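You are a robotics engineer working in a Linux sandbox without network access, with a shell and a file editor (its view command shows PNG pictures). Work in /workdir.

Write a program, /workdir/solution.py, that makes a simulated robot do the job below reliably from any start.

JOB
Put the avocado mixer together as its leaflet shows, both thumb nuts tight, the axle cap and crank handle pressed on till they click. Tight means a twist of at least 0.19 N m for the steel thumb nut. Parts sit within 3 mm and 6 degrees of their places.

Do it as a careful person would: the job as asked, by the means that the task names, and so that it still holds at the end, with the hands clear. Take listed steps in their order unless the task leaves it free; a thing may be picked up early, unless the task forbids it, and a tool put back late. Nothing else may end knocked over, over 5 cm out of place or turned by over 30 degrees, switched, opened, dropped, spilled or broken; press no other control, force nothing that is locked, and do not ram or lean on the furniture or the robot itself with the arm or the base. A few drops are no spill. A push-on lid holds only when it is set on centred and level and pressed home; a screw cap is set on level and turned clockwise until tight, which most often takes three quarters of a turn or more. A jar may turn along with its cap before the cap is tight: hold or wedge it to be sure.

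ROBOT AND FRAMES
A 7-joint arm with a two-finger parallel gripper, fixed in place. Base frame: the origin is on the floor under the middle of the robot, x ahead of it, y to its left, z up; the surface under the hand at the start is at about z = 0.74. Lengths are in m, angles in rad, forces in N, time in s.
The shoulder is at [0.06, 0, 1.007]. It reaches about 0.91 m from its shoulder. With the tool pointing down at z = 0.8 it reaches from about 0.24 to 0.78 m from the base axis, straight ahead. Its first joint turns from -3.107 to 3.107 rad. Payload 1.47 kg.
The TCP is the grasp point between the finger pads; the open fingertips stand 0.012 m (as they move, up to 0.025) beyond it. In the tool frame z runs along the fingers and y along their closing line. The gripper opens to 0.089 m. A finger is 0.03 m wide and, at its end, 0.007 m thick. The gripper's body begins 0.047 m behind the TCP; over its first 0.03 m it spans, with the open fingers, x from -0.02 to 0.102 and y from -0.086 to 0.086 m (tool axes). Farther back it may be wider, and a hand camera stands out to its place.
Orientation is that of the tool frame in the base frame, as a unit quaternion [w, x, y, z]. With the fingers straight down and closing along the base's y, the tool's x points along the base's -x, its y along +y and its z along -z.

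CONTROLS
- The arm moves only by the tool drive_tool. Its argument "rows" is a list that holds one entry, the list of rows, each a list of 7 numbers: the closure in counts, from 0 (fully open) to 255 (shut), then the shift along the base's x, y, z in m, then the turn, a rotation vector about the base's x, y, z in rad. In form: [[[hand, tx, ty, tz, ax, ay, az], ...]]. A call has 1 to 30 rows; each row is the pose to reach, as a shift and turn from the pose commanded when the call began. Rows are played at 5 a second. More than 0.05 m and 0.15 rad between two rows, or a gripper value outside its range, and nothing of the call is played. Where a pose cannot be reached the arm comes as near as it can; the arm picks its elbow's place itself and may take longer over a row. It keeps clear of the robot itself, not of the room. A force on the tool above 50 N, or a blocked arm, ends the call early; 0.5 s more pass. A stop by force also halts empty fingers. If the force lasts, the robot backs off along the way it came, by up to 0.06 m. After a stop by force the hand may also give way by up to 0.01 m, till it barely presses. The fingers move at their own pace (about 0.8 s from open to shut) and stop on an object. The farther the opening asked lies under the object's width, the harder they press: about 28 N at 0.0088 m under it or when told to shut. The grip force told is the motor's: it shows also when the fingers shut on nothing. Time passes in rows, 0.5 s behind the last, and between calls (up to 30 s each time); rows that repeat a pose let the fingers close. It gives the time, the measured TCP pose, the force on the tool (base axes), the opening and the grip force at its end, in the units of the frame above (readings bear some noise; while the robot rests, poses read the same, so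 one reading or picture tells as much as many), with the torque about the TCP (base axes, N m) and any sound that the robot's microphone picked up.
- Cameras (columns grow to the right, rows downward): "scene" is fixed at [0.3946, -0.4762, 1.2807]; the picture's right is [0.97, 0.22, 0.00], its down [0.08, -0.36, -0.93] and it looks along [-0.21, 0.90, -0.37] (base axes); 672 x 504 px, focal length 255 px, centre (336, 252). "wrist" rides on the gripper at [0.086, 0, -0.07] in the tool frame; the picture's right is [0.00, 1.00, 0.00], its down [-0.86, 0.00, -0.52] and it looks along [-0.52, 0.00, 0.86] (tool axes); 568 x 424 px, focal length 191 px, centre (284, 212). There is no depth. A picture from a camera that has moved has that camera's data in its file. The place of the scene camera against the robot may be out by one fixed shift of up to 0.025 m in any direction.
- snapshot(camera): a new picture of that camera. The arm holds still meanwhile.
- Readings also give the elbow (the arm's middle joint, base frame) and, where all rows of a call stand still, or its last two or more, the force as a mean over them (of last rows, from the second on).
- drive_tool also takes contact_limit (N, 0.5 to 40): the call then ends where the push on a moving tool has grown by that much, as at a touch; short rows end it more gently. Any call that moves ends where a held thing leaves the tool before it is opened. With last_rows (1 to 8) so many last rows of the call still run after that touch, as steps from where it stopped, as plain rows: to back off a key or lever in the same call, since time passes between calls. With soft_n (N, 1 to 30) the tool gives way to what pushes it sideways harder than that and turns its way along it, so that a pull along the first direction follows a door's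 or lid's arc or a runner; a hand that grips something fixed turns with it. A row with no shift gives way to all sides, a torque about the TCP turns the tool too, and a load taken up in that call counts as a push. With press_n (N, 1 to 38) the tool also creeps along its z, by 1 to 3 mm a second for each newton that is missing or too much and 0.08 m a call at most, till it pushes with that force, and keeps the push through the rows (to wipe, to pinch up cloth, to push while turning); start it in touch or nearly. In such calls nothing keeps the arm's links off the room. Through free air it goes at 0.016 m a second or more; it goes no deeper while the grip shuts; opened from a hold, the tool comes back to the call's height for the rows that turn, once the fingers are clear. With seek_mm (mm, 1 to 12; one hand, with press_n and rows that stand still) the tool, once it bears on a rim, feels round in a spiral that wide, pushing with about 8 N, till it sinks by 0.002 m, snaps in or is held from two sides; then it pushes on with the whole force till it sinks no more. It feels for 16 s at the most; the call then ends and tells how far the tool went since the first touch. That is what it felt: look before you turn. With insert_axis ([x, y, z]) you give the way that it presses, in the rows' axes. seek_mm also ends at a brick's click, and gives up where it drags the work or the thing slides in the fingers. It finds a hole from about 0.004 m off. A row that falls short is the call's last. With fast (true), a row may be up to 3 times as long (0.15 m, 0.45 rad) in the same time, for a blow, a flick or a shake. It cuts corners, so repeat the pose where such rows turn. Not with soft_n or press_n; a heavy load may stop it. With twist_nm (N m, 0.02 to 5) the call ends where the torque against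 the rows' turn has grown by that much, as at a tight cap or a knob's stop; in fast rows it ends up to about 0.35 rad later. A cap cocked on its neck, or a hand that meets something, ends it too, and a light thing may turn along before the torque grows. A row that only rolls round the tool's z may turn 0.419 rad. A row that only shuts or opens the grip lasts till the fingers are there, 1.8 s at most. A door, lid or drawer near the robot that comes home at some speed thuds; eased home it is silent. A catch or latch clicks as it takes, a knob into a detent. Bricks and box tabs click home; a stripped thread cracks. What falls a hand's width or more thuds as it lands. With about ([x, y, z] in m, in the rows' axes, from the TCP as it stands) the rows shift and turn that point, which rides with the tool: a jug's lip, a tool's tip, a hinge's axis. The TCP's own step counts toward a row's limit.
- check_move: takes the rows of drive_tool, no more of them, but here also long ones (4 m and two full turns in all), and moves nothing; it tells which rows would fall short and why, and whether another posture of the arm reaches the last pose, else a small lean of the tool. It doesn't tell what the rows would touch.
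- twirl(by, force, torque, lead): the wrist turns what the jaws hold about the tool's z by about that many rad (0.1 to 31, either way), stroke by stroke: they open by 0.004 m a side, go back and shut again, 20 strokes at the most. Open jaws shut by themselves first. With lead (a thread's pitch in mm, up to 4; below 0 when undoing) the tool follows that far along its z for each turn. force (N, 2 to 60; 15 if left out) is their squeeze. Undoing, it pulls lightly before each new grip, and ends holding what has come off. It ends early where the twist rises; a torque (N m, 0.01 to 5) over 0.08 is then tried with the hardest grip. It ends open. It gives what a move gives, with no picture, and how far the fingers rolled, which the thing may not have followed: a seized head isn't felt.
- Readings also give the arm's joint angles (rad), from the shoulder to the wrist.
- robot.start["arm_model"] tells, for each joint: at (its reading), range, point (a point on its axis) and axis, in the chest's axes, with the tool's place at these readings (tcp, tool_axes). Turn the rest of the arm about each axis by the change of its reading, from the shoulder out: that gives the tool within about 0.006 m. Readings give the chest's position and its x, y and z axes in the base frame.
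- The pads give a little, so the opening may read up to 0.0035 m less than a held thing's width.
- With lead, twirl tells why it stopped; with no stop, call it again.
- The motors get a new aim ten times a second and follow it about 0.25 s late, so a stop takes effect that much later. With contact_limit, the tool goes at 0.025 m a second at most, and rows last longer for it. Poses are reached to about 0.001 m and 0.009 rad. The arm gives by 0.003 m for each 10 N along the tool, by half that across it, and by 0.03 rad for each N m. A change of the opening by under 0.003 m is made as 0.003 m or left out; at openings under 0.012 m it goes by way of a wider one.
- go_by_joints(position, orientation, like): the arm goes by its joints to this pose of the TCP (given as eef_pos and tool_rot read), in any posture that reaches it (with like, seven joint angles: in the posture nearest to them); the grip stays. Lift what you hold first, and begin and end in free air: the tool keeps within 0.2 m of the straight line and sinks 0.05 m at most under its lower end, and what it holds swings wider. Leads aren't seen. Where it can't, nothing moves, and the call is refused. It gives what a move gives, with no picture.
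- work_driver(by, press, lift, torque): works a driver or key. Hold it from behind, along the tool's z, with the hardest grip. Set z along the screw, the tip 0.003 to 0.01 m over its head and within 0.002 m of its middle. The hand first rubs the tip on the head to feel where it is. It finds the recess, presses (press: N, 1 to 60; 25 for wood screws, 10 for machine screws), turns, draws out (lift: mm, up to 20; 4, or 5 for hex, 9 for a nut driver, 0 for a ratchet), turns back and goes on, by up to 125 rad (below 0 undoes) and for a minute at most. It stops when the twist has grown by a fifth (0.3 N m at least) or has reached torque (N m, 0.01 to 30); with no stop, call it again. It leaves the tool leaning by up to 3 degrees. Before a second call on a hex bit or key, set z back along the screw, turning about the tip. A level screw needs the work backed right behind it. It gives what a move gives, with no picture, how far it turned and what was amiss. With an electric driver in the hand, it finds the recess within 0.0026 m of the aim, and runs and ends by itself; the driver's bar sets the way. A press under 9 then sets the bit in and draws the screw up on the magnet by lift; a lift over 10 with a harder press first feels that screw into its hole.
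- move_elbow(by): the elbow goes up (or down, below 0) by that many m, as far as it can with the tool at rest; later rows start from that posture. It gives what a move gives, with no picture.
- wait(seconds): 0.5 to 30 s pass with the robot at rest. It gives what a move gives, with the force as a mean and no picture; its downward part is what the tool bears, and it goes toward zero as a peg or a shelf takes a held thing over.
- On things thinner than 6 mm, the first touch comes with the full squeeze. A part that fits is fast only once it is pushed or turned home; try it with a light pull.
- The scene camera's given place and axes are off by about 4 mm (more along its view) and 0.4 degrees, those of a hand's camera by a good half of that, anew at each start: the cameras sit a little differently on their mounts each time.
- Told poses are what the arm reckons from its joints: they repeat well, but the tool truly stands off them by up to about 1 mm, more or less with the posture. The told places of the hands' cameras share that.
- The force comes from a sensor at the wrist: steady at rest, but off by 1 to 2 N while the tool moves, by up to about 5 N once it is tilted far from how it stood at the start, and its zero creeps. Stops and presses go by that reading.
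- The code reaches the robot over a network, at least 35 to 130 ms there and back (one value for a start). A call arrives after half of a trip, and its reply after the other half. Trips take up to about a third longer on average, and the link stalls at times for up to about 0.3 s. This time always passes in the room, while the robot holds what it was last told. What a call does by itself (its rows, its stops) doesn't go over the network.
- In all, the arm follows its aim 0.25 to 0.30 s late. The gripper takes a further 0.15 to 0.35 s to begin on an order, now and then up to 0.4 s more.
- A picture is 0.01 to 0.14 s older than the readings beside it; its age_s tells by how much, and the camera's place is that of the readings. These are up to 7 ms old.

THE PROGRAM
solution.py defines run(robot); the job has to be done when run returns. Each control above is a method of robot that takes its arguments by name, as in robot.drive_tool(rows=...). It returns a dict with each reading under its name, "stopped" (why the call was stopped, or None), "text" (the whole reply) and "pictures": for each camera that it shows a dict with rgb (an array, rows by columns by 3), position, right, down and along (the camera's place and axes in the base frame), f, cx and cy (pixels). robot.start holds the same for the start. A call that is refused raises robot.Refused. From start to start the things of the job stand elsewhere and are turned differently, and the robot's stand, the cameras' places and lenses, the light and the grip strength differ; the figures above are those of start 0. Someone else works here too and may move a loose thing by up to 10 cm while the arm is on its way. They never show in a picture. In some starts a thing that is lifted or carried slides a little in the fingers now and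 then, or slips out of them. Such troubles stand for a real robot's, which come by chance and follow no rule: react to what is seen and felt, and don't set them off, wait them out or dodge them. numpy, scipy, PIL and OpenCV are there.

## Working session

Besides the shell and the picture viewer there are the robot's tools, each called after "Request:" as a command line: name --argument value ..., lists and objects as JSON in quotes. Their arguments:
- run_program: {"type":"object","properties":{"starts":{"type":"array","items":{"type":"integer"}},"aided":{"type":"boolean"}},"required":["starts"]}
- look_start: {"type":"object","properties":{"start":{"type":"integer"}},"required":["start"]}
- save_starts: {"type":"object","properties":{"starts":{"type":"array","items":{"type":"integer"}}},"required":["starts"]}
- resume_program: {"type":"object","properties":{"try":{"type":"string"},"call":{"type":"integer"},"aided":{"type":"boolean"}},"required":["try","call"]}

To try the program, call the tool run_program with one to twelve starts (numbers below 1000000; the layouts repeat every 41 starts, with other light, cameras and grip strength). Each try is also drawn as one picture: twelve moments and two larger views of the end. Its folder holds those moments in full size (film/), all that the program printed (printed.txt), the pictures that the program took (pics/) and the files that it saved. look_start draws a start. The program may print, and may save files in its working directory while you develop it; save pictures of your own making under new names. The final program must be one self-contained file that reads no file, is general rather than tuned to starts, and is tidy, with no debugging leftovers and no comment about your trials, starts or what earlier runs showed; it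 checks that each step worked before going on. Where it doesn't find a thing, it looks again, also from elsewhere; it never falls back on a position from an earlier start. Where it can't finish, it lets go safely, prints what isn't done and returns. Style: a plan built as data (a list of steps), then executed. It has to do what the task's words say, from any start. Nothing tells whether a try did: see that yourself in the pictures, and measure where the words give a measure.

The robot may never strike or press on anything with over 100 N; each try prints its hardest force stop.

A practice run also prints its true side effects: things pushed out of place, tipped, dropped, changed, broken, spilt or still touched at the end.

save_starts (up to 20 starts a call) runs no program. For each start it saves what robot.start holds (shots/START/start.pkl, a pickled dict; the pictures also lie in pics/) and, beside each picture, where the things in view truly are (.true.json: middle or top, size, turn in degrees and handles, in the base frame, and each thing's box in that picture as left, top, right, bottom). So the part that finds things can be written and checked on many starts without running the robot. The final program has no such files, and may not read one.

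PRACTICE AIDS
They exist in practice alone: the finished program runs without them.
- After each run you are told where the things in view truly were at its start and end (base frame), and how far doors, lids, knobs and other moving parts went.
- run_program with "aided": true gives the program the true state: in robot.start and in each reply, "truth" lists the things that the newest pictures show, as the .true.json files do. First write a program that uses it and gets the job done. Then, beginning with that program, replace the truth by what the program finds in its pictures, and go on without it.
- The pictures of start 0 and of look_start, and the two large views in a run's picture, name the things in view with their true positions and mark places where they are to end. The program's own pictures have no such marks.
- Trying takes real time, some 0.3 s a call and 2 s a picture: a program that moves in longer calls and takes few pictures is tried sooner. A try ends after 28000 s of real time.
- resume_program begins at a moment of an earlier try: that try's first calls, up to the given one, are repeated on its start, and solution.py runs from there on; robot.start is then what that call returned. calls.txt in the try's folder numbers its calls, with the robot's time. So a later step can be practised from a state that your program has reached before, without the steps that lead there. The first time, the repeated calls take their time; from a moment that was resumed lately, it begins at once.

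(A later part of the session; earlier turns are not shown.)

```bash
cd /workdir/dev; cat src/10_base.py src/20_shapes.py src/25_parts.py
```

```text
"""Assembles the avocado mixer as its leaflet shows, guided by the hand camera and the wrist's force sensor."""
import copy
import functools
import itertools
from contextlib import suppress
from dataclasses import dataclass, field

import cv2
import numpy as np
from scipy.spatial.transform import Rotation

MM = 0.001
DEG = np.pi / 180
TABLE = 0.74
SHOULDER = np.array([0.06, 0.0, 1.007])
EX, EY, UP = np.eye(3)


# ---------------------------------------------------------------- geometry

def turn(vector):
    return cv2.Rodrigues(np.asarray(vector, float))[0]


def turn_vector(matrix):
    return Rotation.from_matrix(matrix).as_rotvec()


def unit(vector):
    return vector / max(np.linalg.norm(vector), 1e-12)


def wrap(angle, period=2 * np.pi):
    return (angle + period / 2) % period - period / 2


def heading(angle):
    return np.array([np.cos(angle), np.sin(angle), 0.0])


def bearing(vector):
    return float(np.arctan2(vector[1], vector[0]))


def azimuth(point):
    return bearing(point - SHOULDER)


def radius(point):
    return float(np.hypot(*(point - SHOULDER)[:2]))


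def flat(vector):
    return np.array([vector[0], vector[1], 0.0])


def at_height(point, z):
    return np.array([point[0], point[1], z])


def turn_between(a, b):
    """The smallest rotation that takes direction a to direction b."""
    axis = np.cross(a, b)
    if np.linalg.norm(axis) < 1e-9:
        axis = np.cross(a, EX if abs(a[0]) < 0.9 else EY) * 1e-9
    return turn(unit(axis) * np.arctan2(np.linalg.norm(axis), a @ b))


class Pose:
    """A place p and an orientation R."""

    def __init__(self, p=(0, 0, 0), R=None):
        self.p = np.array(p, float)
        self.R = np.eye(3) if R is None else np.array(R, float)

    def __matmul__(self, other):
        return Pose(self.p + self.R @ other.p, self.R @ other.R)

    def __call__(self, points):
        return np.asarray(points, float) @ self.R.T + self.p

    def inverse(self):
        return Pose(-self.p @ self.R, self.R.T)

    def shifted(self, shift):
        return Pose(self.p + shift, self.R)

    def at(self, z):
        return Pose(at_height(self.p, z), self.R)

    def turned(self, vector, pivot=None):
        rotation = turn(vector)
        pivot = self.p if pivot is None else pivot
        return Pose(pivot + rotation @ (self.p - pivot), rotation @ self.R)

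    def towards(self, other, share):
        return Pose(self.p + share * (other.p - self.p), turn(share * turn_vector(other.R @ self.R.T)) @ self.R)

    def angle_to(self, other):
        return float(np.linalg.norm(turn_vector(other.R @ self.R.T)))

    @property
    def axis(self):
        return self.R[:, 2]

    @property
    def yaw(self):
        return bearing(self.R[:, 0])

    @property
    def tilt(self):
        return float(np.arccos(np.clip(self.R[2, 2], -1, 1)))


def upright(point, yaw=0.0):
    return Pose(point, turn(UP * yaw))


def pointing_down(point, yaw, pitch=0.0):
    """A tool pose with the camera's side towards yaw; a positive pitch raises the camera."""
    side = heading(yaw)
    return Pose(point, np.array([side, np.cross(-UP, side), -UP]).T @ turn(EY * pitch))


# ---------------------------------------------------------------- shapes (sizes in mm)

def circle(r, z, x=0.0, count=24):
    angles = np.arange(count) * 2 * np.pi / count
    return np.stack([x + r * np.cos(angles), r * np.sin(angles), np.full(count, z)], 1) * MM


def hexagon(across_flats, z):
    """Its flats face along x."""
    return circle(across_flats / np.sqrt(3), z, count=6) @ turn(UP * 30 * DEG).T


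def rectangle(x0, x1, y0, y1, z):
    return np.array([[x0, y0, z], [x1, y0, z], [x1, y1, z], [x0, y1, z]]) * MM


@dataclass
class Block:
    """A convex solid between two rings of corners. Edges count with their weight in a fit."""
    low: np.ndarray
    high: np.ndarray
    weight: float = 1.0

    def __post_init__(self):
        self.round = len(self.low) > 8
        normals = np.cross(np.roll(self.low, -1, 0) - self.low, self.high - self.low)
        normals /= np.linalg.norm(normals, axis=1, keepdims=True)
        self.normals = np.vstack([normals, -UP, UP])
        self.offsets = np.r_[(normals * self.low).sum(1), -self.low[0, 2], self.high[0, 2]]

    def hides(self, points, eye, margin):
        """Whether the block, grown by margin, lies between each point and the eye."""
        depth = self.offsets + margin - points @ self.normals.T
        rate = (eye - points) @ self.normals.T
        with np.errstate(divide="ignore", invalid="ignore"):
            crossing = depth / rate
        enter = np.where(rate < 0, crossing, 0.0).max(1).clip(0)
        leave = np.where(rate > 0, crossing, 1.0).min(1).clip(None, 1)
        return enter < leave

    def distance(self, points):
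        """About how far each point lies outside the block."""
        return (points @ self.normals.T - self.offsets).max(1)

    def contour(self, eye):
        """The lines where a round block's wall turns away from the eye."""
        (a, ra), (b, rb) = [(ring.mean(0), np.linalg.norm(ring[0] - ring.mean(0))) for ring in (self.low, self.high)]
        ratio = (ra + (rb - ra) * (eye[2] - a[2]) / (b[2] - a[2])) / max(np.hypot(*(eye - a)[:2]), 1e-6)
        if abs(ratio) >= 1:
            return []
        sides = [heading(bearing(eye - a) + sign * np.arccos(ratio)) for sign in (1, -1)]
        return [(a + ra * side, b + rb * side) for side in sides]


def lathe(*profile, x=0.0, weight=1.0):
    """Round blocks along a profile of (radius, height) points."""
    return [Block(circle(*a, x), circle(*b, x), weight) for a, b in zip(profile, profile[1:]) if b[1] > a[1]]


def box(x0, x1, y0, y1, z0, z1, weight=1.0):
    return [Block(rectangle(x0, x1, y0, y1, z0), rectangle(x0, x1, y0, y1, z1), weight)]


def hex_bar(across_flats, z0, z1, top=None):
    return [Block(hexagon(across_flats, z0), hexagon(top or across_flats, z1))]


def along_line(a, b, spacing):
    count = max(2, round(np.linalg.norm(b - a) / spacing))
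    shares = (np.arange(count)[:, None] + 0.5) / count
    return a + shares * (b - a), np.tile(unit(b - a), (count, 1))


def along_ring(ring, spacing):
    if len(ring) <= 8:
        sides = [along_line(a, b, spacing) for a, b in zip(ring, np.roll(ring, -1, 0))]
        return tuple(np.vstack(column) for column in zip(*sides))
    centre = ring.mean(0)
    r = np.linalg.norm(ring[0] - centre)
    spokes = circle(1000, 0, count=max(16, round(2 * np.pi * r / spacing)))
    return centre + r * spokes, np.cross(UP, spokes)


class Shape:
    """A part as convex blocks, and the rims of its holes."""

    def __init__(self, blocks, rims=(), spacing=1.5):
        self.blocks, self.rims, self.spacing = blocks, list(rims), spacing * MM
        rings = [(rim, 1.5) for rim in rims]
        for block in blocks:
            for ring in (block.low, block.high):
                if not any(ring.shape == known.shape and np.allclose(ring, known) for known, _ in rings):
                    rings.append((ring, block.weight))
        self.lines = [(*along_ring(ring, self.spacing), weight) for ring, weight in rings]
        self.lines += [(*along_line(a, b, self.spacing), block.weight)
                       for block in blocks if not block.round for a, b in zip(block.low, block.high)]
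        self.corners = np.vstack([ring for block in blocks for ring in (block.low, block.high)])
        self.skin = np.vstack([self.corners] + [points[::3] for points, _, _ in self.lines])
        self.height = self.corners[:, 2].max()
        self.peak = self.corners[self.corners[:, 2] == self.height].mean(0)
        self.middle = (self.corners.min(0) + self.corners.max(0)) / 2
        self.size = np.linalg.norm(self.corners - self.middle, axis=1).max()
        self.tipping = np.arctan2(np.hypot(*blocks[0].low[:, :2].T).min(), self.middle[2])

    def hides(self, points, eye, margin):
        return np.any([block.hides(points, eye, margin) for block in self.blocks], 0)

    def distance(self, points):
        return np.min([block.distance(points) for block in self.blocks], 0)

    def edges(self, eye):
        """Points, tangents and weights of the edges that the eye sees, all in the part's frame."""
        lines = self.lines + [(*along_line(a, b, self.spacing), block.weight)
                              for block in self.blocks if block.round for a, b in block.contour(eye)]
        points, tangents = (np.vstack([line[i] for line in lines]) for i in (0, 1))
        weights = np.concatenate([np.full(len(line[0]), line[2]) for line in lines])
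        seen = (weights > 0) & ~self.hides(points, eye, -0.15 * MM)
        return points[seen], tangents[seen], weights[seen]


# ---------------------------------------------------------------- the parts (sizes in mm, origin under the middle)

POST = 100
RACK = 15
LEDGES = (10, RACK, 89, 124, 168)
ALL_ROUND, FLATS, SIDES, ENDS = tuple(range(0, 360, 15)), tuple(range(0, 360, 60)), (90, 270), (0, 180)
GUIDES = ("paddle", "gear deck", "short axle", "crank axle", "crank arm")
ON_TABLE = (3, 3, 0.001, 0.001, 0.001, 1.5)
ROUND, HEX, HALF, FULL = 0.0, 60 * DEG, 180 * DEG, 360 * DEG


@dataclass
class Grip:
    """Where the pads meet a part: along a line through the point at, from one z to another, and so far apart.
    closings lists the directions (deg) in which they may close. wall is the slope (deg) of a thin wall that they pinch.
    All this holds in the part's axes, turned by the (roll, pitch) in deg of frame.
    doubt is the cost of an unsure grip."""
    span: tuple
    width: float
    closings: tuple = ALL_ROUND
    at: tuple = (0, 0)
    wall: float = 0
    frame: tuple = (0, 0)
    doubt: float = 0


@dataclass(eq=False)
class Part:
    """A thing on the table.

    period: the turn after which it looks the same.
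    grips: how it is held for fitting; spare: other grips, to set it upright; thin_end: the one that tells its ends.
    rests: the (roll, pitch) in deg at which it can lie; unless it comes in a holder, it is picked up from the first.
    levels: the heights besides the table's at which it can lie, before it has been handled.
    marks: the blind holes in its top face; face_down: the last look did not show them.
    bulk: the room that it takes, where that is more than its shape shows.
    home: the holder in which it comes, and its place there.
    seat: its place on the stand, once it is there; fast: it was felt to click or to get tight there.
    fit: how well its edges agreed with the pictures when it was last measured.
    doubted: a spot at which a last look did not show it; absent: spots where it was looked for in vain.
    failed: tool poses in which it was grasped in vain."""
    name: str
    colour: str
    shape: Shape
    period: float
    grips: tuple = ()
    rests: tuple = ((0, 0),)
    spare: tuple = ()
    levels: tuple = (10,)
    bulk: Shape = None
    home: tuple = None
    thin_end: Grip = None
    marks: Shape = None
    face_down: bool = False
    pose: Pose = None
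    seat: Pose = None
    handled: bool = False
    fast: bool = False
    fit: float = 0.0
    last_seen: np.ndarray = None
    doubted: np.ndarray = None
    absent: list = field(default_factory=list)
    failed: list = field(default_factory=list)

    def __post_init__(self):
        self.bulk = self.bulk or self.shape

    @property
    def middle(self):
        return self.pose(self.shape.middle)

    @property
    def top(self):
        return self.pose(self.shape.peak)

    @property
    def ledges(self):
        """The heights above the table at which it may lie now: once handled, it may have fallen on anything."""
        return TABLE + np.array(LEDGES if self.handled else self.levels) * MM

    def note_miss(self, tool):
        """Notes a grasp that failed. After two at one spot, what shows there is taken for something else."""
        self.failed.append(tool)
        if sum(np.linalg.norm(failed.p - tool.p) < 0.06 for failed in self.failed) % 2 == 0:
            self.absent, self.pose = [*self.absent, self.middle], None


def stand_shape():
    posts = [lathe((7, 14.4), (7, 112), (4, 112), (4, 180), (2.8, 182), x=x, weight=0.5) for x in (-POST, POST)]
    return Shape(box(-115.3, 115.3, -59.5, 59.5, 0, 14.4) + posts[0] + posts[1], [circle(39.3, 14.4)], 3)


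def bar_shape(half_width, height, holes):
    return Shape(box(-114, 114, -half_width, half_width, 0, height), [circle(r, height, x) for x, r in holes], 2)


def bored(blocks, outline, size):
    """A shape with a hole through it along z."""
    return Shape(blocks, [outline(size, 0), outline(size, blocks[-1].high[0, 2] / MM)], 1)


def wheel(r, z0, z1):
    return lathe((r, z0), (r, z1), weight=0.3)


def leaning(*pitches):
    return tuple((0, pitch) for pitch in pitches)


def by_ends(length, width):
    """The grips on the two ends of a round part that lies on its side: straight, or from corner to corner."""
    return [Grip((-4, 8), np.abs(heading(skew * DEG)) @ (length, width, 0), (skew, skew + 180), (length / 2, 0),
                 frame=(0, -90), doubt=3 * bool(skew)) for skew in (0, 30, -30, 60, -60)]


def across(span, width, *places):
    """The grips across a bar at these places along it."""
    return [Grip(span, width, SIDES, (x, 0)) for x in places]


def make_parts():
    board = Shape(box(-100, 100, -62, 62, 0, 10), spacing=3)
    pins = [box(x - r, x + r, y - r, y + r, 10, 28)[0]
            for x, y, r in ((58, 33, 3), (-80, -31, 3), (14, -29, 3), (72, -29, 3), (-36, -34, 8), (-32, 27, 3))]
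    bowl = Shape(lathe((39, 0), (56, 38), (58, 76)), [circle(55.1, 76)], 3)
    rim = [Grip((53, 76), 4.5, (angle, angle + 180), 54.3 * heading(angle * DEG)[:2], 3) for angle in ALL_ROUND]
    paddle = Shape(lathe((8.2, 0), (8.2, 58), (4.8, 58), (4.8, 118)) + box(-46, 46, -2.6, 2.6, 46, 50.5)
                   + box(-32, 32, -2.6, 2.6, 1, 5, weight=0.5)
                   + hex_bar(8.66, 118, 137) + hex_bar(8.66, 137, 140, 5.5))
    guard = Shape(lathe((13, 0), (13, 23)), [circle(6.1, 23), circle(6.1, 0), circle(60, 8)])
    deck = bar_shape(22, 12, [(-POST, 4.4), (0, 8.3), (32, 4.2), (64, 4.2), (POST, 4.4)])
    blind_holes = Shape([block for x in (32, 64) for block in lathe((4.2, 11.9), (4.2, 12), x=x)], spacing=1)
    plate = bar_shape(17, 6, [(-POST, 4.4), (32, 4.6), (64, 5.5), (POST, 4.4)])
    bushing = bored(lathe((8, 0), (8, 10), (11, 10), (11, 18)), circle, 5.1)
    short_axle = Shape(lathe((3, 0), (4, 1), (4, 52), (3, 53)), [], 1)
    crank_axle = Shape(lathe((4, 0), (4, 10)) + hex_bar(8.66, 10, 80) + lathe((3, 80), (3, 90), (2.2, 91)), [], 1)
    small = bored(wheel(10.3, 0, 8) + lathe((8, 8), (8, 21)), hexagon, 9.1)
    double = bored(lathe((8, 0), (8, 8)) + wheel(22.3, 8, 16) + wheel(10.3, 16, 26) + lathe((8, 26), (8, 36.5)),
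                   circle, 4.1)
    drive = bored(lathe((8, 0), (8, 18)) + wheel(22.3, 18, 26) + lathe((8, 26), (8, 36.5)), hexagon, 9.1)
    sleeve = bored(lathe((8.5, 0), (8.5, 38)), circle, 5.06)
    nut = bored(lathe((8.9, 0), (8.9, 4.5), (13, 4.5), (13, 13.3)), circle, 4.1)
    crank = Shape(lathe((10, 0), (10, 26)) + box(5, 61.4, -7.4, 7.4, 18.5, 25.3)
                  + lathe((3.9, 25.3), (3.9, 40.5), (2.9, 42), x=52, weight=0.5), [hexagon(9, 26), hexagon(9, 0)], 1)
    handle = Shape(lathe((9.9, 0), (12.8, 34), (8.7, 40)), [circle(4.1, 0)], 1)
    cap = Shape(lathe((9, 0), (9, 12.7), (7.15, 15.4)), [circle(3.1, 0)], 1)
    parts = [
        Part("stand", "green", stand_shape(), HALF, levels=()),
        Part("peg board", "wood", board, HALF, levels=(), bulk=Shape(board.blocks + pins)),
        Part("gear deck", "green", deck, FULL, across((2, 12), 44, 0, -35, 35, -70, 70),
             spare=across((2, 12), 44, -100, 100), levels=(RACK,), marks=blind_holes),
        Part("top plate", "steel", plate, FULL, across((-2, 6), 34, 0, -35, -70),
             spare=across((-2, 6), 34, 35, 70, -100, 100), levels=(RACK,)),
        Part("bowl", "cream", bowl, ROUND, rim, levels=()),
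        Part("splash guard", "green", guard, ROUND, [Grip((10.5, 23), 26)],
             bulk=Shape(guard.blocks + lathe((60, 0), (60, 9)))),
        Part("axle block", "wood", Shape(box(-42, 42, -18, 18, 0, 15), spacing=2), HALF, levels=()),
        Part("paddle", "steel", paddle, HALF, [Grip((120, 137), 8.66, FLATS), Grip((85, 105), 9.6, doubt=4)],
             ((92, 0), (0, 0)), [Grip((62, 85), 9.6), Grip((15, 36), 16.4)], home=("peg board", (-32, 27, 10))),
        Part("crank axle", "steel", crank_axle, HEX, [Grip((60, 80), 8.66, FLATS), Grip((55, 75), 9.5, doubt=4)],
             leaning(90, 0), [Grip((10, 30), 9.5), Grip((30, 55), 9.5)], home=("axle block", (24, 0, 6)),
             thin_end=Grip((86, 91), 6)),
        Part("short axle", "steel", short_axle, ROUND, [Grip((33, 52), 8)], leaning(90, 0),
             [Grip((1, 20), 8), Grip((20, 33), 8)], home=("axle block", (-24, 0, 6))),
        Part("double gear", "yellow", double, ROUND, [Grip((27.5, 36.5), 16)], leaning(0, 31, 50, 90, 123, 180),
             [Grip((8, 16), 44.6)]),
        Part("drive gear", "blue", drive, HEX, [Grip((27.5, 36.5), 16)], leaning(0, 30, 53, 90, 143, 180),
             [Grip((18, 26), 44.6)]),
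        Part("crank arm", "black", crank, FULL, across((8, 26), 20, 0),
             ((0, 19), (0, 0), (90, 0), (-90, 0), (180, -17)),
             [Grip((16, 26), 71.4, ENDS, (25.7, 0)), Grip((-6, 6), 6.8, SIDES, (28, -21.9), frame=(-90, 0)),
              Grip((0, 14), 20, ENDS)]),
        Part("handle", "brown", handle, ROUND, [Grip((25, 37), 25.6)], leaning(0, 85, 180), by_ends(40, 23)),
        Part("cap", "red", cap, ROUND, [Grip((2.5, 12.7), 18)], leaning(0, 90, 180), by_ends(15.4, 17)),
        Part("small gear", "red", small, HEX, [Grip((10, 21), 16)], leaning(0, 95, 180),
             [Grip((0, 8), 20.6), *by_ends(21, 18)]),
        Part("bushing", "yellow", bushing, ROUND, [Grip((11.5, 18), 22)], leaning(0, 85, 180),
             [Grip((10, 18), 22), *by_ends(18, 19)]),
        Part("first sleeve", "black", sleeve, ROUND, [Grip((22, 38), 17)], leaning(0, 90), by_ends(38, 17)),
        Part("second sleeve", "black", sleeve, ROUND, [Grip((22, 38), 17)], leaning(0, 90), by_ends(38, 17)),
        Part("first nut", "steel", nut, ROUND, [Grip((3.5, 13.3), 26)], leaning(0, 90, 180), by_ends(13.3, 23)),
        Part("second nut", "steel", nut, ROUND, [Grip((3.5, 13.3), 26)], leaning(0, 90, 180), by_ends(13.3, 23)),
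    ]
    return {part.name: part for part in parts}
```

```bash
cd /workdir/dev; cat src/60_eye.py src/55_pilot.py
```

```text
# ---------------------------------------------------------------- looking

CAMERA = np.array([0.086, 0.0, -0.07])
ANY_HAND = hand_skin(14 * MM, 50 * MM, FULL_OPENING)
CLOSE = (3, 2, 1.5, 1.5)
SURVEY_HEIGHT = 1.04
SURVEY_RINGS = ((0.42, 90, (62, -22), 4), (0.63, -90, (-58, 30), 5))


def first_direction(views):
    """The azimuth at which the views show green things on the blue table."""
    chart = Chart(SHOULDER, 0.9, 0.01)
    green, table = (cv2.blur(chart.shares(views, colour, [TABLE + 0.01])[0], (size, size))
                    for colour, size in (("green", 15), ("table", 41)))
    return azimuth(chart.places().reshape(-1, 3)[np.argmax(green * table)])


class Eye:
    """Takes pictures with the hand camera and keeps the bench true to them."""

    def __init__(self, pilot):
        self.pilot, self.arm, self.bench = pilot, pilot.arm, pilot.bench
        self.correction = Pose()
        self.direction = first_direction([View(picture) for picture in self.arm.robot.start["pictures"].values()])
        self.overview = []

    def shoot(self, with_load=False):
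        screens = [(hand_shape(self.arm.opening), self.arm.here)]
        if self.pilot.part and not with_load:
            screens.append((self.pilot.part.bulk, self.arm.here @ self.pilot.hold))
        return View(self.arm.robot.snapshot(camera="wrist")["pictures"]["wrist"], self.correction, screens)

    def raised(self, tool, relief):
        """The pose, raised till the hand is well clear at any opening."""
        points = np.vstack([tool(self.pilot.loaded(ANY_HAND)), forearm_skin(tool)])
        return tool.shifted(UP * max(0, relief.depth(relief.wide, points) + 13 * MM))

    def viewpoint(self, point, yaw, beyond, height, relief):
        """A tool pose with the camera that high over a point and that far beyond it, or as near to that as can be.
        Where a mast is in the way, the hand is turned so that the wrist stays ahead of it."""
        def poses(side):
            for pitch, back in ((0, 0), (14, 0), (28, 0.035), (42, 0.08)):
                level = pointing_down(np.zeros(3), side, pitch * DEG)
                camera = point + (beyond - back) * heading(side) + height * UP
                yield self.raised(level.shifted(camera - level(CAMERA)), relief)

        for tool in poses(yaw):
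            if stretch(tool) < ARM_REACH:
                break
        if not clear_of_masts(tool):
            sides = yaw + np.sign(azimuth(point)) * np.arange(6) * 25 * DEG
            tool = next((other for side in sides for other in poses(side) if reachable(other)), tool)
        return within_reach(self.raised(within_reach(tool), relief))

    def shoot_from(self, tools):
        views = []
        for tool in tools:
            self.pilot.go_over(tool, down=True)
            views.append(self.shoot())
        return views

    def look_from(self, point, bearings, distance, height):
        """Views of a point from that far off in these directions."""
        relief, outward = self.bench.relief(), azimuth(point)
        stations = [(point + distance * heading(outward + roll), outward + np.clip(roll, -2, 2))
                    for roll in np.sort(wrap(bearings - outward))]
        return self.shoot_from(self.viewpoint(station, yaw, 0, height, relief) for station, yaw in stations)

    def look_at(self, point, height=0.125):
        """Two views of a point: from above and aslant, or both from its free side if it lies beside the mixer."""
        relief, outward, away = self.bench.relief(), azimuth(point), self.bench.away_from_mixer(point)
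        if away is not None:
            return self.look_from(point, away + np.array([35, -35]) * DEG, 0.08, height)
        side = np.sign(wrap(lean_of(self.arm.aim)[1] - outward)) or 1
        return self.shoot_from(self.viewpoint(point, outward + way * 35 * DEG, beyond, height, relief)
                               for way, beyond in ((side, 0.055), (-side, 0.0)))

    def look_about(self, point):
        """Views of the table round a point, or from all sides of the mixer if that is near."""
        stand = self.bench.stand.pose
        if self.bench.away_from_mixer(at_height(point, TABLE)) is None:
            return self.look_at(at_height(point, TABLE), 0.25)
        return self.look_from(stand.p, stand.yaw + np.array([35, 145, -145, -35]) * DEG, 0.17, 0.3)

    def look_round(self):
        """Views of the whole table."""
        relief = self.bench.relief()
        tools = [pointing_down(at_height(SHOULDER + r * heading(az), SURVEY_HEIGHT), az + roll * DEG)
                 for r, roll, ends, count in SURVEY_RINGS
                 for az in np.linspace(*np.clip(self.direction + np.array(ends) * DEG, -SWEEP, SWEEP), count)]
        self.overview = self.shoot_from(within_reach(self.raised(tool, relief)) for tool in tools)
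        self.bench.note_table(self.overview)

    def find_stand(self):
        stand = self.bench.stand
        for direction in (self.direction, 45 * DEG, -45 * DEG, 110 * DEG, -110 * DEG):
            self.direction = direction
            self.look_round()
            score, pose = self.bench.search(stand, self.overview, SHOULDER + 0.45 * heading(direction), 0.6)
            if score > 0.08:
                break
        else:
            raise Trouble("the stand is nowhere to be seen")
        if abs(wrap(azimuth(pose.p) - self.direction)) > 15 * DEG:
            self.direction = azimuth(pose.p)
            self.look_round()
        things = [(stand.shape, pose, np.array([4, 4, 0.01, 0.01, 0.01, 2]))]
        self.correction = calibrate(things, best_views(self.overview, pose.p, 5))
        self.apply_correction(self.overview)
        level = upright(at_height(pose.p, TABLE), pose.yaw)
        stand.pose = refine(stand.shape, level, best_views(self.overview, pose.p, 5), ON_TABLE)

    def apply_correction(self, views):
        for view in views:
            view.pose = view.told @ self.correction

    def take_stock(self):
        """Finds all loose things in the overview and maps the rest."""
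        for part in self.bench.known(self.bench.stand):
            if not part.seat:
                part.pose = None
        self.bench.find_missing(self.overview, SHOULDER + 0.45 * heading(self.direction), 0.6)
        self.bench.note_ground(self.overview)

    def survey(self, shift):
        """Looks over the whole table anew, from places that are shifted by that angle."""
        self.direction += shift
        self.look_round()
        self.take_stock()

    def calibrate(self):
        """Finds the camera's offset by rolling the hand close over a bar."""
        bench, stand = self.bench, self.bench.stand
        for bar in (bench.parts["top plate"], bench.parts["gear deck"]):
            if bar.pose and radius(bar.middle) < 0.68:
                relief, outward = bench.relief(), azimuth(bar.middle)
                tools = [pointing_down(bar.middle + 0.06 * UP, outward + roll * DEG) for roll in (-135, -45, 45, 135)]
                views = self.shoot_from(within_reach(self.raised(tool, relief)) for tool in tools)
                if self.examine(bar, views):
                    things = [(stand.shape, stand.pose, np.array(ON_TABLE)),
                              (bar.shape, bar.pose, np.array([3, 3, 3, 2, 2, 2]))]
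                    self.correction = calibrate(things, views + best_views(self.overview, stand.pose.p, 6))
                    return self.apply_correction(self.overview)

    def examine(self, part, views):
        """Measures a part where it is thought to be. Returns whether it is there."""
        bench, spot = self.bench, part.middle
        others = nearby(bench.screens(part), spot)
        if (part.home or (part.handled and bench.over_stand(spot))) and part.pose.tilt < 10 * DEG:
            turns = [part.pose.turned(UP * angle * DEG) for angle in (range(-6, 7, 3) if part.period == HALF else [0])]
            rough = slide(part.shape, turns, views, grid(12 * MM, 1 * MM), others)
            part.pose = measure(part, rough, views, others, [part.pose.p[2]])
            shown = likeness(part, part.pose, views, others) > (0.12 if part.home else 0.05)
        else:
            views = bench.past_mixer(views) if spot[2] < LOW else views
            rough = [pose for _, pose in itertools.islice(bench.candidates(part, views, spot, 0.025, spots=2), 4)]
            rough.append(settle(part, part.pose, views, others))
            poses = [measure(part, pose, views, others, [TABLE, *part.ledges]) for pose in rough]
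            part.pose = max(poses, key=lambda pose: close_likeness(part, pose, views, others))
            score = likeness(part, part.pose, views, others)
            log("   search", part.name, "%.2f" % score)  #D
            shown = score > 0.5 or (score > 0.2 and not self.mistaken(part, score, views))
        part.fit = agreement(part.shape, part.pose, views, others)
        if part.marks and part.handled:
            part.face_down = agreement(part.marks, part.pose, views, others, grid(1.5 * MM, 0.5 * MM)).max() < 0.2
            log("   marks %.2f" % agreement(part.marks, part.pose, views, others, grid(1.5 * MM, 0.5 * MM)).max())  #D
        return shown and part.fit > 0.27

    def mistaken(self, part, score, views):
        """Whether another loose part fits better where this one is thought to be; that one is then noted there."""
        spot, kept, part.pose = part.middle, part.pose, None
        rivals = [rival for rival in self.bench.parts.values() if rival.colour == part.colour
                  and rival.shape is not part.shape and rival.grips and not (rival.seat or rival.home)]
        found = [(rival, *self.bench.search(rival, views, spot, 0.015, spots=[1])) for rival in rivals]
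        part.pose = kept
        for rival, better, pose in found:
            if better > 1.1 * score and np.linalg.norm(pose(rival.shape.middle) - spot) < 0.015:
                rival.pose, rival.absent = pose, []
                return True
        return False

    def relocate(self, part, views, centre, reach):
        """Looks for a part round a point; one that came in a holder is first sought by that."""
        bench = self.bench
        part.pose = None
        if part.home and not part.handled:
            bench.find_holder(bench.parts[part.home[0]], views, centre, reach + 0.05)
        else:
            score, pose = bench.search(part, views, centre, reach, spots=(20 if part.handled else 7, 30))
            part.pose = pose if score > 0.06 else None

    def locate(self, part):
        """Finds the exact pose of a loose part, looking ever more widely if it isn't where it was."""
        around = []
        for attempt in range(10):
            if attempt in (1, 2, 3) and part.last_seen is not None:
                around = around or self.look_about(part.last_seen)
                self.relocate(part, around, part.last_seen, 0.15 * attempt)
            elif attempt in (5, 8):
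                part.absent, part.handled = [], part.handled or attempt == 8
                self.survey((5 if attempt == 5 else -10) * DEG)
            elif attempt:
                self.relocate(part, self.overview, SHOULDER + 0.45 * heading(self.direction), 0.6)
            if part.pose:
                spot = part.middle
                if self.examine(part, self.look_at(at_height(spot, part.pose(part.shape.corners)[:, 2].max()))):
                    return self.bench.claim(part)
                log("   not at", part.name, spot.round(3), attempt)  #D
                part.pose, part.last_seen = None, spot if attempt == 0 else part.last_seen
                part.absent += [spot] if attempt else []
        raise Trouble("it is nowhere to be seen")

    def still_there(self, part):
        """Whether a new picture shows the part where it was measured.
        A place that was doubted and then measured again holds."""
        views, others = [self.shoot()], nearby(self.bench.screens(part), part.middle)
        shifts = grid(8 * MM, 0.8 * MM)
        scores = agreement(part.shape, part.pose, views, others, shifts)
        close = scores[np.linalg.norm(shifts, axis=1) < 2.5 * MM].max()
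        log("   there? %.2f of %.2f, fit %.2f" % (close, scores.max(), part.fit), (shifts[scores.argmax()] / MM).round(1))  #D
        if close > max(0.85 * scores.max(), 0.45 * part.fit):
            return True
        before, part.doubted = part.doubted, part.middle
        return before is not None and np.linalg.norm(before - part.middle) < 2 * MM

    def check_hold(self):
        """Corrects the pose of the part in the fingers, if it has slid or turned.
        Edges behind the part can mislead, so a change is judged from a second height as well."""
        pilot, arm, tool = self.pilot, self.arm, self.arm.here
        shape, pivot, believed = pilot.part.shape, pilot.grasp.contact, tool @ pilot.hold
        options = [(1.1, believed.shifted(UP * rise * MM)) for rise in (-1, 0, 1)]
        options += [(1, believed.shifted(UP * rise * MM)) for rise in (*range(-15, -2), 3, 4, 5)]
        options += [(0.925, believed.turned(tool.R[:, 1] * sign * angle * DEG, believed(pivot)).shifted(UP * rise * MM))
                    for sign in (1, -1) for angle in (3, 4.5, 6, 8, 10, 13, 16, 20) for rise in (0, -6)]
        holds, scores = [(bias, tool.inverse() @ pose) for bias, pose in options], 0
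        for again in (False, True):
            view, shifts = self.shoot(with_load=True), grid(1.5 * MM, 0.75 * MM)
            scores += np.array([bias * agreement(shape, arm.here @ hold, [view], shifts=shifts).max()
                                for bias, hold in holds])
            log("   hold %.2f %.2f" % (scores[:3].max() / 1.1 / (1 + again), scores[3:].max() / (1 + again)), *[(((q(pivot) - believed(pivot)) @ tool.R / MM).round(1), (turn_vector(q.R @ believed.R.T) @ tool.R / DEG).round(1)) for q in [options[3 + scores[3:].argmax()][1]]][0], "again" * again)  #D
            if again or scores.argmax() < 3:
                break
            arm.lift(0.025)
        pose = arm.here @ (holds[scores.argmax()][1] if scores.argmax() >= 3 else pilot.hold)
        if pilot.grasp.grip.wall:
            pose = refine(shape, pose, [view], (1, 2, 0.5, 2, 2, 0.3), pivot=pivot, axes=tool.R, reaches=CLOSE)
        pilot.hold = arm.here.inverse() @ pose
        view.clear &= 1 - view.outline([(pilot.part.bulk, pose)])
        return view

    def stand_fit(self, pose, views):
        fitted = [(part.shape, pose @ part.seat) for part in self.bench.fitted()]
        return agreement(self.bench.stand.shape, pose, views, fitted)

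    def stand_stayed(self, view):
        stand = self.bench.stand
        scores = [self.stand_fit(stand.pose.shifted(shift), [view]) for shift in grid(1.5 * MM, 1.5 * MM)]
        log("   stand stayed? %.2f of %.2f" % (max(scores), stand.fit))  #D
        return max(scores) > 0.5 * stand.fit

    def track_stand(self, views, reach=3 * MM):
        """Measures the stand anew, and seeks it farther off if it isn't within reach of where it was."""
        bench, stand = self.bench, self.bench.stand
        fitted = [(part.shape, part.pose) for part in bench.fitted()]
        angles = np.linspace(-1, 1, 2 * int(reach / (2 * MM)) + 1) * reach / 0.12
        turns = [stand.pose.turned(UP * angle) for angle in angles]
        rough = slide(stand.shape, turns, views, grid(reach, 1.5 * MM), fitted)
        pose = refine(stand.shape, rough, views, ON_TABLE, fitted)
        if self.stand_fit(pose, views) < 0.7 * stand.fit:
            found = matches(stand, views, stand.pose.p, 0.14, {TABLE: bench.searched}, [], 3)
            poses = [upright(at_height(other.p, TABLE), pose.yaw + wrap(other.yaw - pose.yaw, HALF))
                     for _, other in found]
            pose = max([pose] + [refine(stand.shape, other, views, ON_TABLE) for other in poses],
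                       key=lambda option: self.stand_fit(option, views))
        jump = np.linalg.norm(pose(stand.shape.corners) - stand.pose(stand.shape.corners), axis=1).max()
        bench.move_stand(pose if jump > 1.2 * MM or not stand.fit else stand.pose.towards(pose, 0.5))
        stand.fit = self.stand_fit(stand.pose, views)
        log("   stand jump %.1f fit %.2f" % (jump / MM, stand.fit))  #D

    def inspect(self, x=0.0, reach=3 * MM):
        """Looks at the stand, about x along it, and measures it and the parts on it that guide others."""
        bench, stand = self.bench, self.bench.stand
        top = max([TABLE + 0.12] + [part.top[2] for part in bench.fitted()])
        views = self.look_at(at_height(stand.pose(EX * x), top), 0.13)
        self.track_stand(views, reach)
        for part in bench.fitted():
            if part.name in GUIDES:
                swings = np.arange(-60, 61, 1.5) * DEG if part.name == "crank arm" else [0]
                starts = [upright(stand.pose(part.seat.p), part.pose.yaw + swing) for swing in swings]
                start = slide(part.shape, starts, views, np.zeros((1, 3)), bench.screens(part))
                spread = (0.7, 0.7, 0.7, 1, 1, 5) if part.name != "gear deck" else (0.7, 0.7, 0.7, 0.5, 0.2, 0.3)
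                part.pose = refine(part.shape, start, views, spread, bench.screens(part), np.zeros(3), reaches=CLOSE)
        return views

    def seated(self, part, seat, views, short=0.0):
        """Whether the views show a part on its seat, or at most that much short of it.
        Otherwise it is noted where they show it."""
        others = nearby(self.bench.screens(part), seat.p)
        starts = [slide(part.shape, [seat], views, np.arange(*heights)[:, None] * MM * UP, others)
                  for heights in ((-4, 3), (3, 80))]
        spread = (1.5, 1.5, 2, 2, 2, 4 if part.period else 0.01)
        poses = [refine(part.shape, pose, views, spread, others) for pose in starts]
        scores = [agreement(part.shape, pose, views, others) for pose in poses]
        best = int(scores[1] > 1.15 * scores[0])
        log("   seated? %.2f %.2f" % tuple(scores), *(((p.p - seat.p) / MM).round(1) for p in poses), "tilt %.1f" % (poses[best].tilt / DEG))  #D
        shown = scores[best] > 0.26 and colour_shares(part, poses[best], views)[0, 0] > 0.18
        part.pose, part.fit = poses[best] if shown else None, scores[best]
        off, allowed = poses[best](part.shape.peak) - seat(part.shape.peak), 2.3 * MM + 0.02 * part.shape.height + short
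        return shown and np.hypot(*off[:2]) < 3.5 * MM and off[2] < allowed and part.pose.tilt < 6 * DEG


class Pilot:
    """Takes the hand, and the part in it, over all that stands on the table."""

    def __init__(self, arm, bench):
        self.arm, self.bench = arm, bench
        self.part = self.grasp = self.hold = self.source = None

    def carry(self, part, grasp=None, hold=None):
        """Notes the part in the fingers, or None, with its grasp and its pose in the tool frame."""
        self.part, self.grasp, self.hold, self.source = part, grasp, hold, part and part.pose
        self.arm.held_width = self.arm.opening if part else 0

    def loaded(self, skin):
        return np.vstack([skin, self.hold(self.part.bulk.skin)]) if self.part else skin

    def route(self, goal):
        """The way round to a clear height over the goal, rising no higher and no sooner than the things between ask."""
        start, relief, skin = self.arm.aim, self.bench.relief(), self.loaded(hand_skin(self.arm.opening))
        track = [start, *arc(start, goal)]
        heights = np.array([pose.p[2] for pose in track])
        if self.part:
            heights[1:-1] = heights.min()
        elif np.linalg.norm(flat(goal.p - start.p)) > 0.15:
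            heights = heights.clip(TABLE + 0.2)

        def poses():
            return [within_reach(pose.at(z)) for pose, z in zip(track, heights)]

        for _ in range(2):
            clear = [pose.p[2] + relief.depth(relief.wide, np.vstack([pose(skin), forearm_skin(pose)])) + 12 * MM
                     for pose in poses()]
            heights = np.max([heights, clear, clear[:1] + clear[:-1], clear[1:] + clear[-1:]], 0).clip(None, CEILING)
            heights = np.minimum(np.maximum.accumulate(heights), np.maximum.accumulate(heights[::-1])[::-1])
        return climb(start, heights[0]) + poses()[1:]

    def go_over(self, goal, down=False):
        """Goes to a clear height over the goal, or down to it."""
        def travel():
            way = self.route(goal)
            self.arm.move(*way, *([goal] + climb(goal, way[-1].p[2]))[-2::-1] * down)

        try:
            travel()
        except OutOfReach:
            log("   NOTE posture", np.round(self.arm.reply["joint angles"], 1))  #D
            self.arm.reset_posture()
            travel()
        self.arm.raise_elbow()

    def descend(self, goal, force):
        """Comes down on the goal until the push grows by that force. Returns whether it got there."""
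        return self.arm.touch(goal, force, climb(goal, self.arm.aim.p[2])[::-1])
```

```bash
cd /workdir/dev; cat src/70_grasp.py
```

```text
# ---------------------------------------------------------------- choosing grasps

PAD = 15
HIT = 10
MILD = (0, 8, -8, 16, -16, 24, -24)
STEEP = MILD + (34, -34, 45, -45, 55, -55)
ANY_PITCH = STEEP + tuple(sign * pitch for pitch in (40, 50, 70, 90, 110, 125, 135, 145, 180) for sign in (1, -1))
MOST_LEAN = 58 * DEG


@dataclass
class Grasp:
    """A tool pose in a part's frame, and the middle of the contact there.
    Grasps of one kind differ only in their direction."""
    grip: Grip
    tool: Pose
    contact: np.ndarray
    kind: tuple

    @property
    def width(self):
        return self.grip.width * MM

    @property
    def opened(self):
        return min(self.width + 12 * MM, FULL_OPENING)

    @property
    def eased(self):
        return max(self.width + 7 * MM, 14 * MM)


def cheapest(options, surcharge, enough):
    """Of (cost, option) pairs, the (total, result) with the least total. surcharge gives an option's
    further cost and its result; it is called for the cheap ones first, until enough of them were possible."""
    best, possible = (np.inf, None), 0
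    for cost, option in sorted(options, key=lambda entry: entry[0]):
        if cost >= best[0] or possible >= enough:
            break
        extra, result = surcharge(option)
        possible += extra < np.inf
        if cost + extra < best[0]:
            best = cost + extra, result
    return best


def pad_places(grip, pitch):
    """Ways to lay the pads on a grip's line at that pitch: (cost, z at which the line meets the pads' end,
    place along that end, z of the contact's middle, how much deeper the pads go for a sure hold)."""
    low, high = grip.span
    way = np.sign(np.cos(pitch))
    drift = way * np.sin(pitch)
    for depth, along in itertools.product((0, 1.5, 4, 8, -4), (0, 7, -7, 11, -11, 13, -13)):
        first, last = max(0, -depth), min((PAD - np.sign(drift) * along) / max(abs(drift), 1e-9), high - low - depth)
        middle = (first + last) / 2
        aside = abs(along + drift * middle)
        by_corner = aside > 11.5
        if last - first >= 4 and aside < 13.2 and (depth >= 0 or not grip.wall):
            z = low + depth if way > 0 else high - depth
            cost = 5 / (last - first) - 5 / (high - low) + (aside / PAD) ** 2 + 0.03 * abs(depth) + 3 * by_corner
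            yield cost, z, along, z + way * middle, max(0, 2 - middle * abs(np.cos(pitch)))


def grasps(part, grips, pitches):
    """(cost, grasp) for the ways to take a part with the fingers closing about level."""
    for grip, pitch in itertools.product(grips, np.array(pitches) * DEG):
        frame, places = Pose(R=lying(*grip.frame)), list(pad_places(grip, pitch))
        up = (part.pose @ frame).R[2]
        level = bearing(up) + 90 * DEG if grip.closings == ALL_ROUND and np.hypot(*up[:2]) > 0.05 else 0
        for closing in np.array(grip.closings) * DEG + level:
            tool = pointing_down(np.zeros(3), closing + 90 * DEG, pitch)
            tool = tool.turned(grip.wall * DEG * unit(np.cross(UP, [*grip.at, 0])))
            skew = abs(tool.R[:, 1] @ up)
            if skew < np.sin(32 * DEG) and tool.axis @ up < -np.cos(MOST_LEAN):
                for cost, z, along, middle, deeper in places:
                    tip = np.array([along * MM, 0, fingertip(grip.width * MM) - deeper * MM])
                    pose = frame @ tool.shifted(np.array([*grip.at, z]) * MM - tool.R @ tip)
                    kind = tuple(np.round(pose.inverse()([UP, -UP]).ravel(), 4))
                    cost += min(abs(pitch) / (12 * DEG), 3) + 2 * (tool.axis @ up + 1) + grip.doubt
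                    cost += 0 if grip.wall else 10 * skew + abs(grip.at[0]) / 20
                    yield cost, Grasp(grip, pose, frame(np.array([*grip.at, middle]) * MM), kind)


def fingers_pass(part, grasp):
    """Whether the fingers get straight down to a grasp without meeting the part itself."""
    if grasp.grip.wall:
        return True
    fingers = grasp.tool(finger_skin(grasp.opened))
    points = np.vstack([grasp.tool(finger_skin(grasp.width + 4 * MM))]
                       + [fingers + part.pose.R[2] * h * MM for h in (5, 11, 18, 26, 35)])
    points = points[np.linalg.norm(points - part.shape.middle, axis=1) < part.shape.size + 2 * MM]
    return not len(points) or part.shape.distance(points).min() > 0.9 * MM


def awkwardness(tool, skin, relief, lift):
    """What speaks against a tool pose from which the hand has to rise by lift; infinite if it is ruled out."""
    if not (reachable(tool) and reachable(tool.shifted(UP * lift))):
        return np.inf
    crowding = relief.crowding(np.vstack([tool(skin), forearm_skin(tool)]) - UP * MM)
    strain = float(ramp(stretch(tool.shifted(UP * lift)), ARM_REACH - 0.02, ARM_REACH)
                   + 2 * ramp(standoff(tool), 0.24, ARM_NEAR) + 2 * ramp(abs(wrist_turn(tool)), 2.0, WRIST_RANGE))
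    return crowding + strain + 0.1 * abs(wrist_turn(tool)) if crowding < HIT else np.inf


class Planner:
    """Finds a grasp that suits a part both where it lies and where it is to go."""

    def __init__(self, bench):
        self.bench = bench

    def plan(self, part, grips, pitches, places, lift, any_turn):
        """The cost and the best (grasp, tool pose at the destination), or None.
        places(grasp) lists (cost, tool pose) there; any_turn: the part's turn about its axis there doesn't matter."""
        relief, known = self.bench.relief(part), {}

        def surcharge(grasp):
            tool = part.pose @ grasp.tool
            if not reachable(tool) or (any_turn and known.get(grasp.kind, (0,))[0] == np.inf):
                return np.inf, None
            cost = awkwardness(tool, hand_skin(grasp.width, grasp.opened), relief, 0.035)
            if cost == np.inf or not fingers_pass(part, grasp):
                return np.inf, None
            cost += sum(3 for failed in part.failed if tool.angle_to(failed) < 25 * DEG)
            if not (any_turn and grasp.kind in known):
                skin = hand_skin(grasp.width, grasp.eased)
                known[grasp.kind] = cheapest(places(grasp),
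                                             lambda there: (awkwardness(there, skin, relief, lift), there), 30)
            return cost + known[grasp.kind][0], (grasp, known[grasp.kind][1])

        best = cheapest(grasps(part, grips, pitches), surcharge, 60)
        log("   plan", part.name, len(pitches), "%.1f" % best[0], *(["pitch %.0f" % (np.arctan2(best[1][0].tool.R[2, 0], -best[1][0].tool.R[2, 2]) / DEG), best[1][0].grip.width, (best[1][0].contact / MM).round(1), "roll %.0f %.0f" % (wrist_turn(part.pose @ best[1][0].tool) / DEG, wrist_turn(best[1][1]) / DEG)] if best[1] else []))  #D
        return best

    def to_seat(self, part, seat, entry, pitches):
        """A plan to bring a part straight down on its seat, turned any way that its symmetry allows;
        a fallen shaft, any way at all."""
        relief, skin = self.bench.relief(part), seat(part.bulk.skin)
        inward = -heading(azimuth(seat.p))
        lift = max(entry, *(relief.depth(relief.exact, skin + inward * gap) for gap in (0.02, 0.04, 0.06))) + 10 * MM
        period = 0 if part.home and part.pose.tilt > 25 * DEG else part.period
        seats = [seat @ upright(np.zeros(3), yaw) for yaw in np.arange(0, FULL - 0.01, period or 15 * DEG)]

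        def places(grasp):
            return [(0, turned @ grasp.tool) for turned in seats]

        return self.plan(part, part.grips, pitches, places, lift, not period)[1]

    def free_spots(self, part, near):
        """Bare spots within easy reach, in various turns, on which a part can be set down: (cost, further cost
        of taking it up again aslant if it lies with its top along the spot's x, pose of the spot)."""
        room, places, relief = self.bench.room(part), WORLD.places(), self.bench.relief(part)
        corners = part.bulk.corners - part.bulk.middle
        spare = room - (corners[:, 1] if is_bar(part) else np.hypot(*corners[:, :2].T)).max()
        reach = np.linalg.norm((places - SHOULDER)[..., :2], axis=-1)
        cost = 3 * np.linalg.norm(places - flat(near), axis=-1) + 2 * ramp(spare, 0.06, 0.005)
        cost += 2 * ramp(reach, 0.6, 0.68)
        cost += 3 * self.bench.behind_stand(places)
        cost[(spare < 5 * MM) | (reach < 0.36) | (reach > 0.68)] = np.inf
        aslant, skin, spots = pointing_down((0.02, 0, 0.03), HALF, 54 * DEG), hand_skin(40 * MM), []
        while len(spots) < 7 * 12 and cost.min() < np.inf:
            cell = np.unravel_index(np.argmin(cost), cost.shape)
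            for yaw in np.arange(12) * 30 * DEG:
                spot = upright(at_height(places[cell], TABLE), yaw)
                if not is_bar(part) or WORLD.read(room, spot(part.bulk.skin)).min() > 8 * MM:
                    spots.append((float(cost[cell]), min(awkwardness(spot @ aslant, skin, relief, 0.035), 20), spot))
            cost[WORLD.around(places[cell], 0.06)] = np.inf
        return spots

    @staticmethod
    def rests_on(part, grasp, spots, rest):
        """(cost, tool pose) for setting a grasped part on these spots in that way of lying. If need be it is let go
        from a little height, or so little aslant that it rights itself."""
        turns = [turn(grasp.tool.R[:, 1] * sign * rest[1] * DEG) for sign in (1, -1)]
        if part.period > HEX or any(grasp.grip.frame):
            turns = [lying(*rest)]
        pose = Pose(R=min(turns, key=lambda rotation: rotation[2] @ grasp.tool.axis))
        standing = pose.tilt < 25 * DEG
        ways, places = [(0, pose.turned(UP * (0 if standing else -bearing(pose.axis))))], []
        if standing and part.period <= HEX:
            lean = turn_vector(turn_between(pose.R @ grasp.tool.axis, -UP))
            ways.append((2, pose.turned(lean * min(1, part.shape.tipping / 2 / (np.linalg.norm(lean) + 1e-9)))))
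        for doubt, pose in ways:
            tool = pose.shifted(-at_height(pose(part.shape.middle), pose(part.shape.corners)[:, 2].min())) @ grasp.tool
            drop = max(0, 1.5 * MM - tool(hand_skin(grasp.width, grasp.opened))[:, 2].min())
            if drop < (7 if standing else 13) * MM and tool.axis[2] < -np.cos(MOST_LEAN) and abs(tool.R[2, 1]) < 0.35:
                places += [(cost + doubt + 0.5 * drop / MM + (0 if standing else again), spot @ tool.shifted(UP * drop))
                           for cost, again, spot in spots]
        return places

    def to_table(self, part, rests, limit, seat=None, spots=None):
        """A plan to set a part down within easy reach, in the most upright of these rests that one move under that
        cost can give it, and so turned that the wrist need not roll far between there and the seat."""
        spots, options = spots or self.free_spots(part, part.middle), []

        def askew(pose):
            roll = wrap(pose.yaw - azimuth(pose.p) - seat.yaw + azimuth(seat.p)) if seat and part.period == FULL else 0
            return 6 * float(ramp(abs(roll), 90 * DEG, HALF))

        def places(grasp):
            return [(cost + askew(tool @ grasp.tool.inverse()), tool)
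                    for cost, tool in self.rests_on(part, grasp, spots, rest)]

        for rest in sorted(rests, key=lambda angles: np.hypot(*angles)):
            options.append(self.plan(part, [*part.grips, *part.spare], ANY_PITCH, places, 0.04, part.period <= HEX))
            if options[-1][0] < limit:
                break
        return min(options, key=lambda option: option[0])[1]

    def to_topple(self, part):
        """The cost and a plan to take a bar by one end and stand it on the other, past upright, so that it topples."""
        spots, over = self.free_spots(part, part.middle), Pose(UP * part.shape.height, lying(180, 0))
        spots += [(6, 0, upright(part.pose.p, part.pose.yaw + spin)) for spin in (0, HALF)]

        def places(grasp):
            foot = -np.sign(grasp.contact[0]) * part.shape.corners[:, 0].max() * EX
            tools = [(slope / 10, over.turned(np.cross(UP, unit(foot)) * slope * DEG, foot) @ grasp.tool)
                     for slope in (52, 62, 72)]
            return [(cost + steep, spot @ tool) for steep, tool in tools if tool.axis[2] < -0.25
                    for cost, _, spot in spots]

        return self.plan(part, part.spare, (40, -40, 48, -48, 55, -55), places, 0.03, True)

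    def to_toppling_site(self, part):
        """A plan to set a bar down where there is room to topple it, or None."""
        kept, spots = part.pose, self.free_spots(part, part.middle)

        def toppling(spot):
            part.pose = spot
            cost, part.pose = self.to_topple(part)[0], kept
            return cost, [(0, 0, spot.turned(UP * spin)) for spin in (0, HALF)]

        sites = cheapest([(cost, spot) for cost, _, spot in spots if spot.R[1, 0] > -0.01], toppling, 5)[1]
        return sites and self.to_table(part, part.rests, np.inf, spots=sites)

    def out_of_hand(self, part, grasp, near):
        """A tool pose in which the part in the fingers can be set down, or None."""
        relief, skin, spots = self.bench.relief(), hand_skin(grasp.width, grasp.opened), self.free_spots(part, near)
        places = [(cost + np.hypot(*rest) / 20, tool)
                  for rest in part.rests for cost, tool in self.rests_on(part, grasp, spots, rest)]
        return cheapest(places, lambda tool: (awkwardness(tool, skin, relief, 0.04), tool), 30)[1]

    def to_pinch(self, part, grip):
        """A grasp from the side on a part that stays where it is, or None."""
        pitches = (90, -90, 125, -125)
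        plan = self.plan(part, [grip], pitches, lambda grasp: [(0, part.pose @ grasp.tool)], 0.035, False)[1]
        return plan and plan[0]

    def to_press(self, point, opening):
        """A tool pose with the fingertips on a point, or None."""
        relief, skin, options = self.bench.relief(), hand_skin(opening), []
        for roll, pitch in itertools.product(range(-120, 121, 15), (0, 10, 20, 30)):
            tool = pointing_down(np.zeros(3), azimuth(point) + roll * DEG, pitch * DEG)
            options.append((pitch / 4, tool.shifted(point - tool((-PAD * MM if pitch else 0, 0, fingertip(opening))))))
        return cheapest(options, lambda tool: (awkwardness(tool.shifted(UP * 3 * MM), skin, relief, 0.03), tool), 40)[1]

    def to_screw(self, nut):
        """The first tool pose and the angle of the longest clockwise stroke that there is room for, or None."""
        relief, grip, strokes = self.bench.relief(nut), nut.grips[0], []
        skin, seat = hand_skin(grip.width * MM, (grip.width + 7) * MM), self.bench.stand.pose(nut.seat.p)
        for pitch in (0, 10, 20, 28, 36):
            tool = pointing_down(np.zeros(3), 0, pitch * DEG)
            tool = tool.shifted(UP * 4.5 * MM - tool((-min(pitch / 2.5, 11) * MM, 0, fingertip(grip.width * MM))))
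            tool = tool.shifted(UP * (4.5 * MM - tool(finger_skin(grip.width * MM))[:, 2].min()))
            tools = [upright(seat, azimuth(seat) + roll * DEG) @ tool for roll in range(130, -131, -5)]
            free = [reachable(pose.shifted(UP * 0.02)) and relief.depth(relief.near, pose(skin)) < 0 for pose in tools]
            for clear, run in itertools.groupby(range(len(tools)), free.__getitem__):
                run = list(run)
                if clear and len(run) > 6:
                    worth = min(len(run), 16) - pitch / 4 + len(run) / 100
                    strokes.append((worth, tools[run[0]], (len(run) - 1) * 5 * DEG))
        return max(strokes, key=lambda stroke: stroke[0])[1:] if strokes else None


# ---------------------------------------------------------------- bringing the stand within reach

EASY_REACH = 0.64
TRAIL = 0.21
PULL = 0.015


def post_of(pose, side):
    return pose(side * POST * MM * EX)


def overreach(pose):
    """How far the posts stand beyond easy reach; the farther one counts most."""
    return float(np.sort([max(0, radius(post_of(pose, side)) - EASY_REACH) for side in (1, -1)]) @ (0.4, 1))


def trailed(pose, side, shift):
    """The stand's pose after a short pull at one of its posts, which it follows like a trailer."""
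    axis = unit(TRAIL * side * pose.R[:, 0] + shift)
    return upright(post_of(pose, side) + shift - POST * MM * axis, bearing(side * axis))


def plan_pulls(bench):
    """The (side, direction) of the pulls that bring both posts as near as the room on the table allows.
    With the bowl on it, the stand leaves room for the hand beside the bars."""
    start, room = bench.stand.pose, bench.room(bench.stand, *bench.fitted())
    outline = along_ring(bench.stand.shape.blocks[0].low, 8 * MM)[0]
    lack = np.maximum(7 * MM - room + distance_to(room > 0), 0)
    if bench.fitted():
        bars = [(part.shape, part.pose) for part in bench.known() if is_bar(part) and not part.seat]
        lack = np.maximum(lack, 30 * MM - distance_to(covered(bars)))

    def crowding(pose):
        return WORLD.read(lack, pose(outline)).sum()

    beam = [(overreach(start), 0, start, [])]
    best = (overreach(start) - 8 * MM, [])
    for _ in range(20):
        grown = {}
        for (_, effort, pose, moves), side, angle in itertools.product(beam, (1, -1), np.arange(12) * 30 * DEG):
            new = trailed(pose, side, PULL * heading(angle))
            if radius(post_of(pose, side)) < 0.79 and crowding(new) <= max(crowding(pose), 5 * MM):
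                same = moves and moves[-1][0] == side and abs(wrap(moves[-1][1] - angle)) < 40 * DEG
                spent = effort + (0.7 if same else 3.5) * MM
                entry = (overreach(new) + spent, spent, new, moves + [(side, angle)])
                key = (*np.round(new.p[:2] / 0.009), round(new.yaw / (4 * DEG)))
                grown[key] = min(grown.get(key, entry), entry, key=lambda option: option[0])
        beam = sorted(grown.values(), key=lambda option: option[0])[:50]
        if beam and beam[0][0] < best[0]:
            best = beam[0][0], beam[0][3]
    return best[1]


def pulling_pose(bench, side, shift):
    """A tool pose that holds a post for a pull, with the pads across the pull where the reach allows; or None."""
    post, relief, skin = post_of(bench.stand.pose, side), bench.relief(), hand_skin(30 * MM)
    options = []
    for roll, pitch in itertools.product(range(-105, 106, 15), (0, 10, 20, 30, 38)):
        tool = pointing_down(np.zeros(3), azimuth(post) + roll * DEG, pitch * DEG)
        tool = tool.shifted(post + UP * 0.13 - tool((-pitch / 3.5 * MM, 0, fingertip(8 * MM))))
        options.append((pitch / 15 + 2 * abs(heading(azimuth(post) + roll * DEG) @ unit(shift)), tool))
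    options = [(cost, tool) for cost, tool in options if reachable(tool.shifted(shift + UP * 0.065))]
    return cheapest(options, lambda tool: (awkwardness(tool, skin, relief, 0.065), tool), 40)[1]
```

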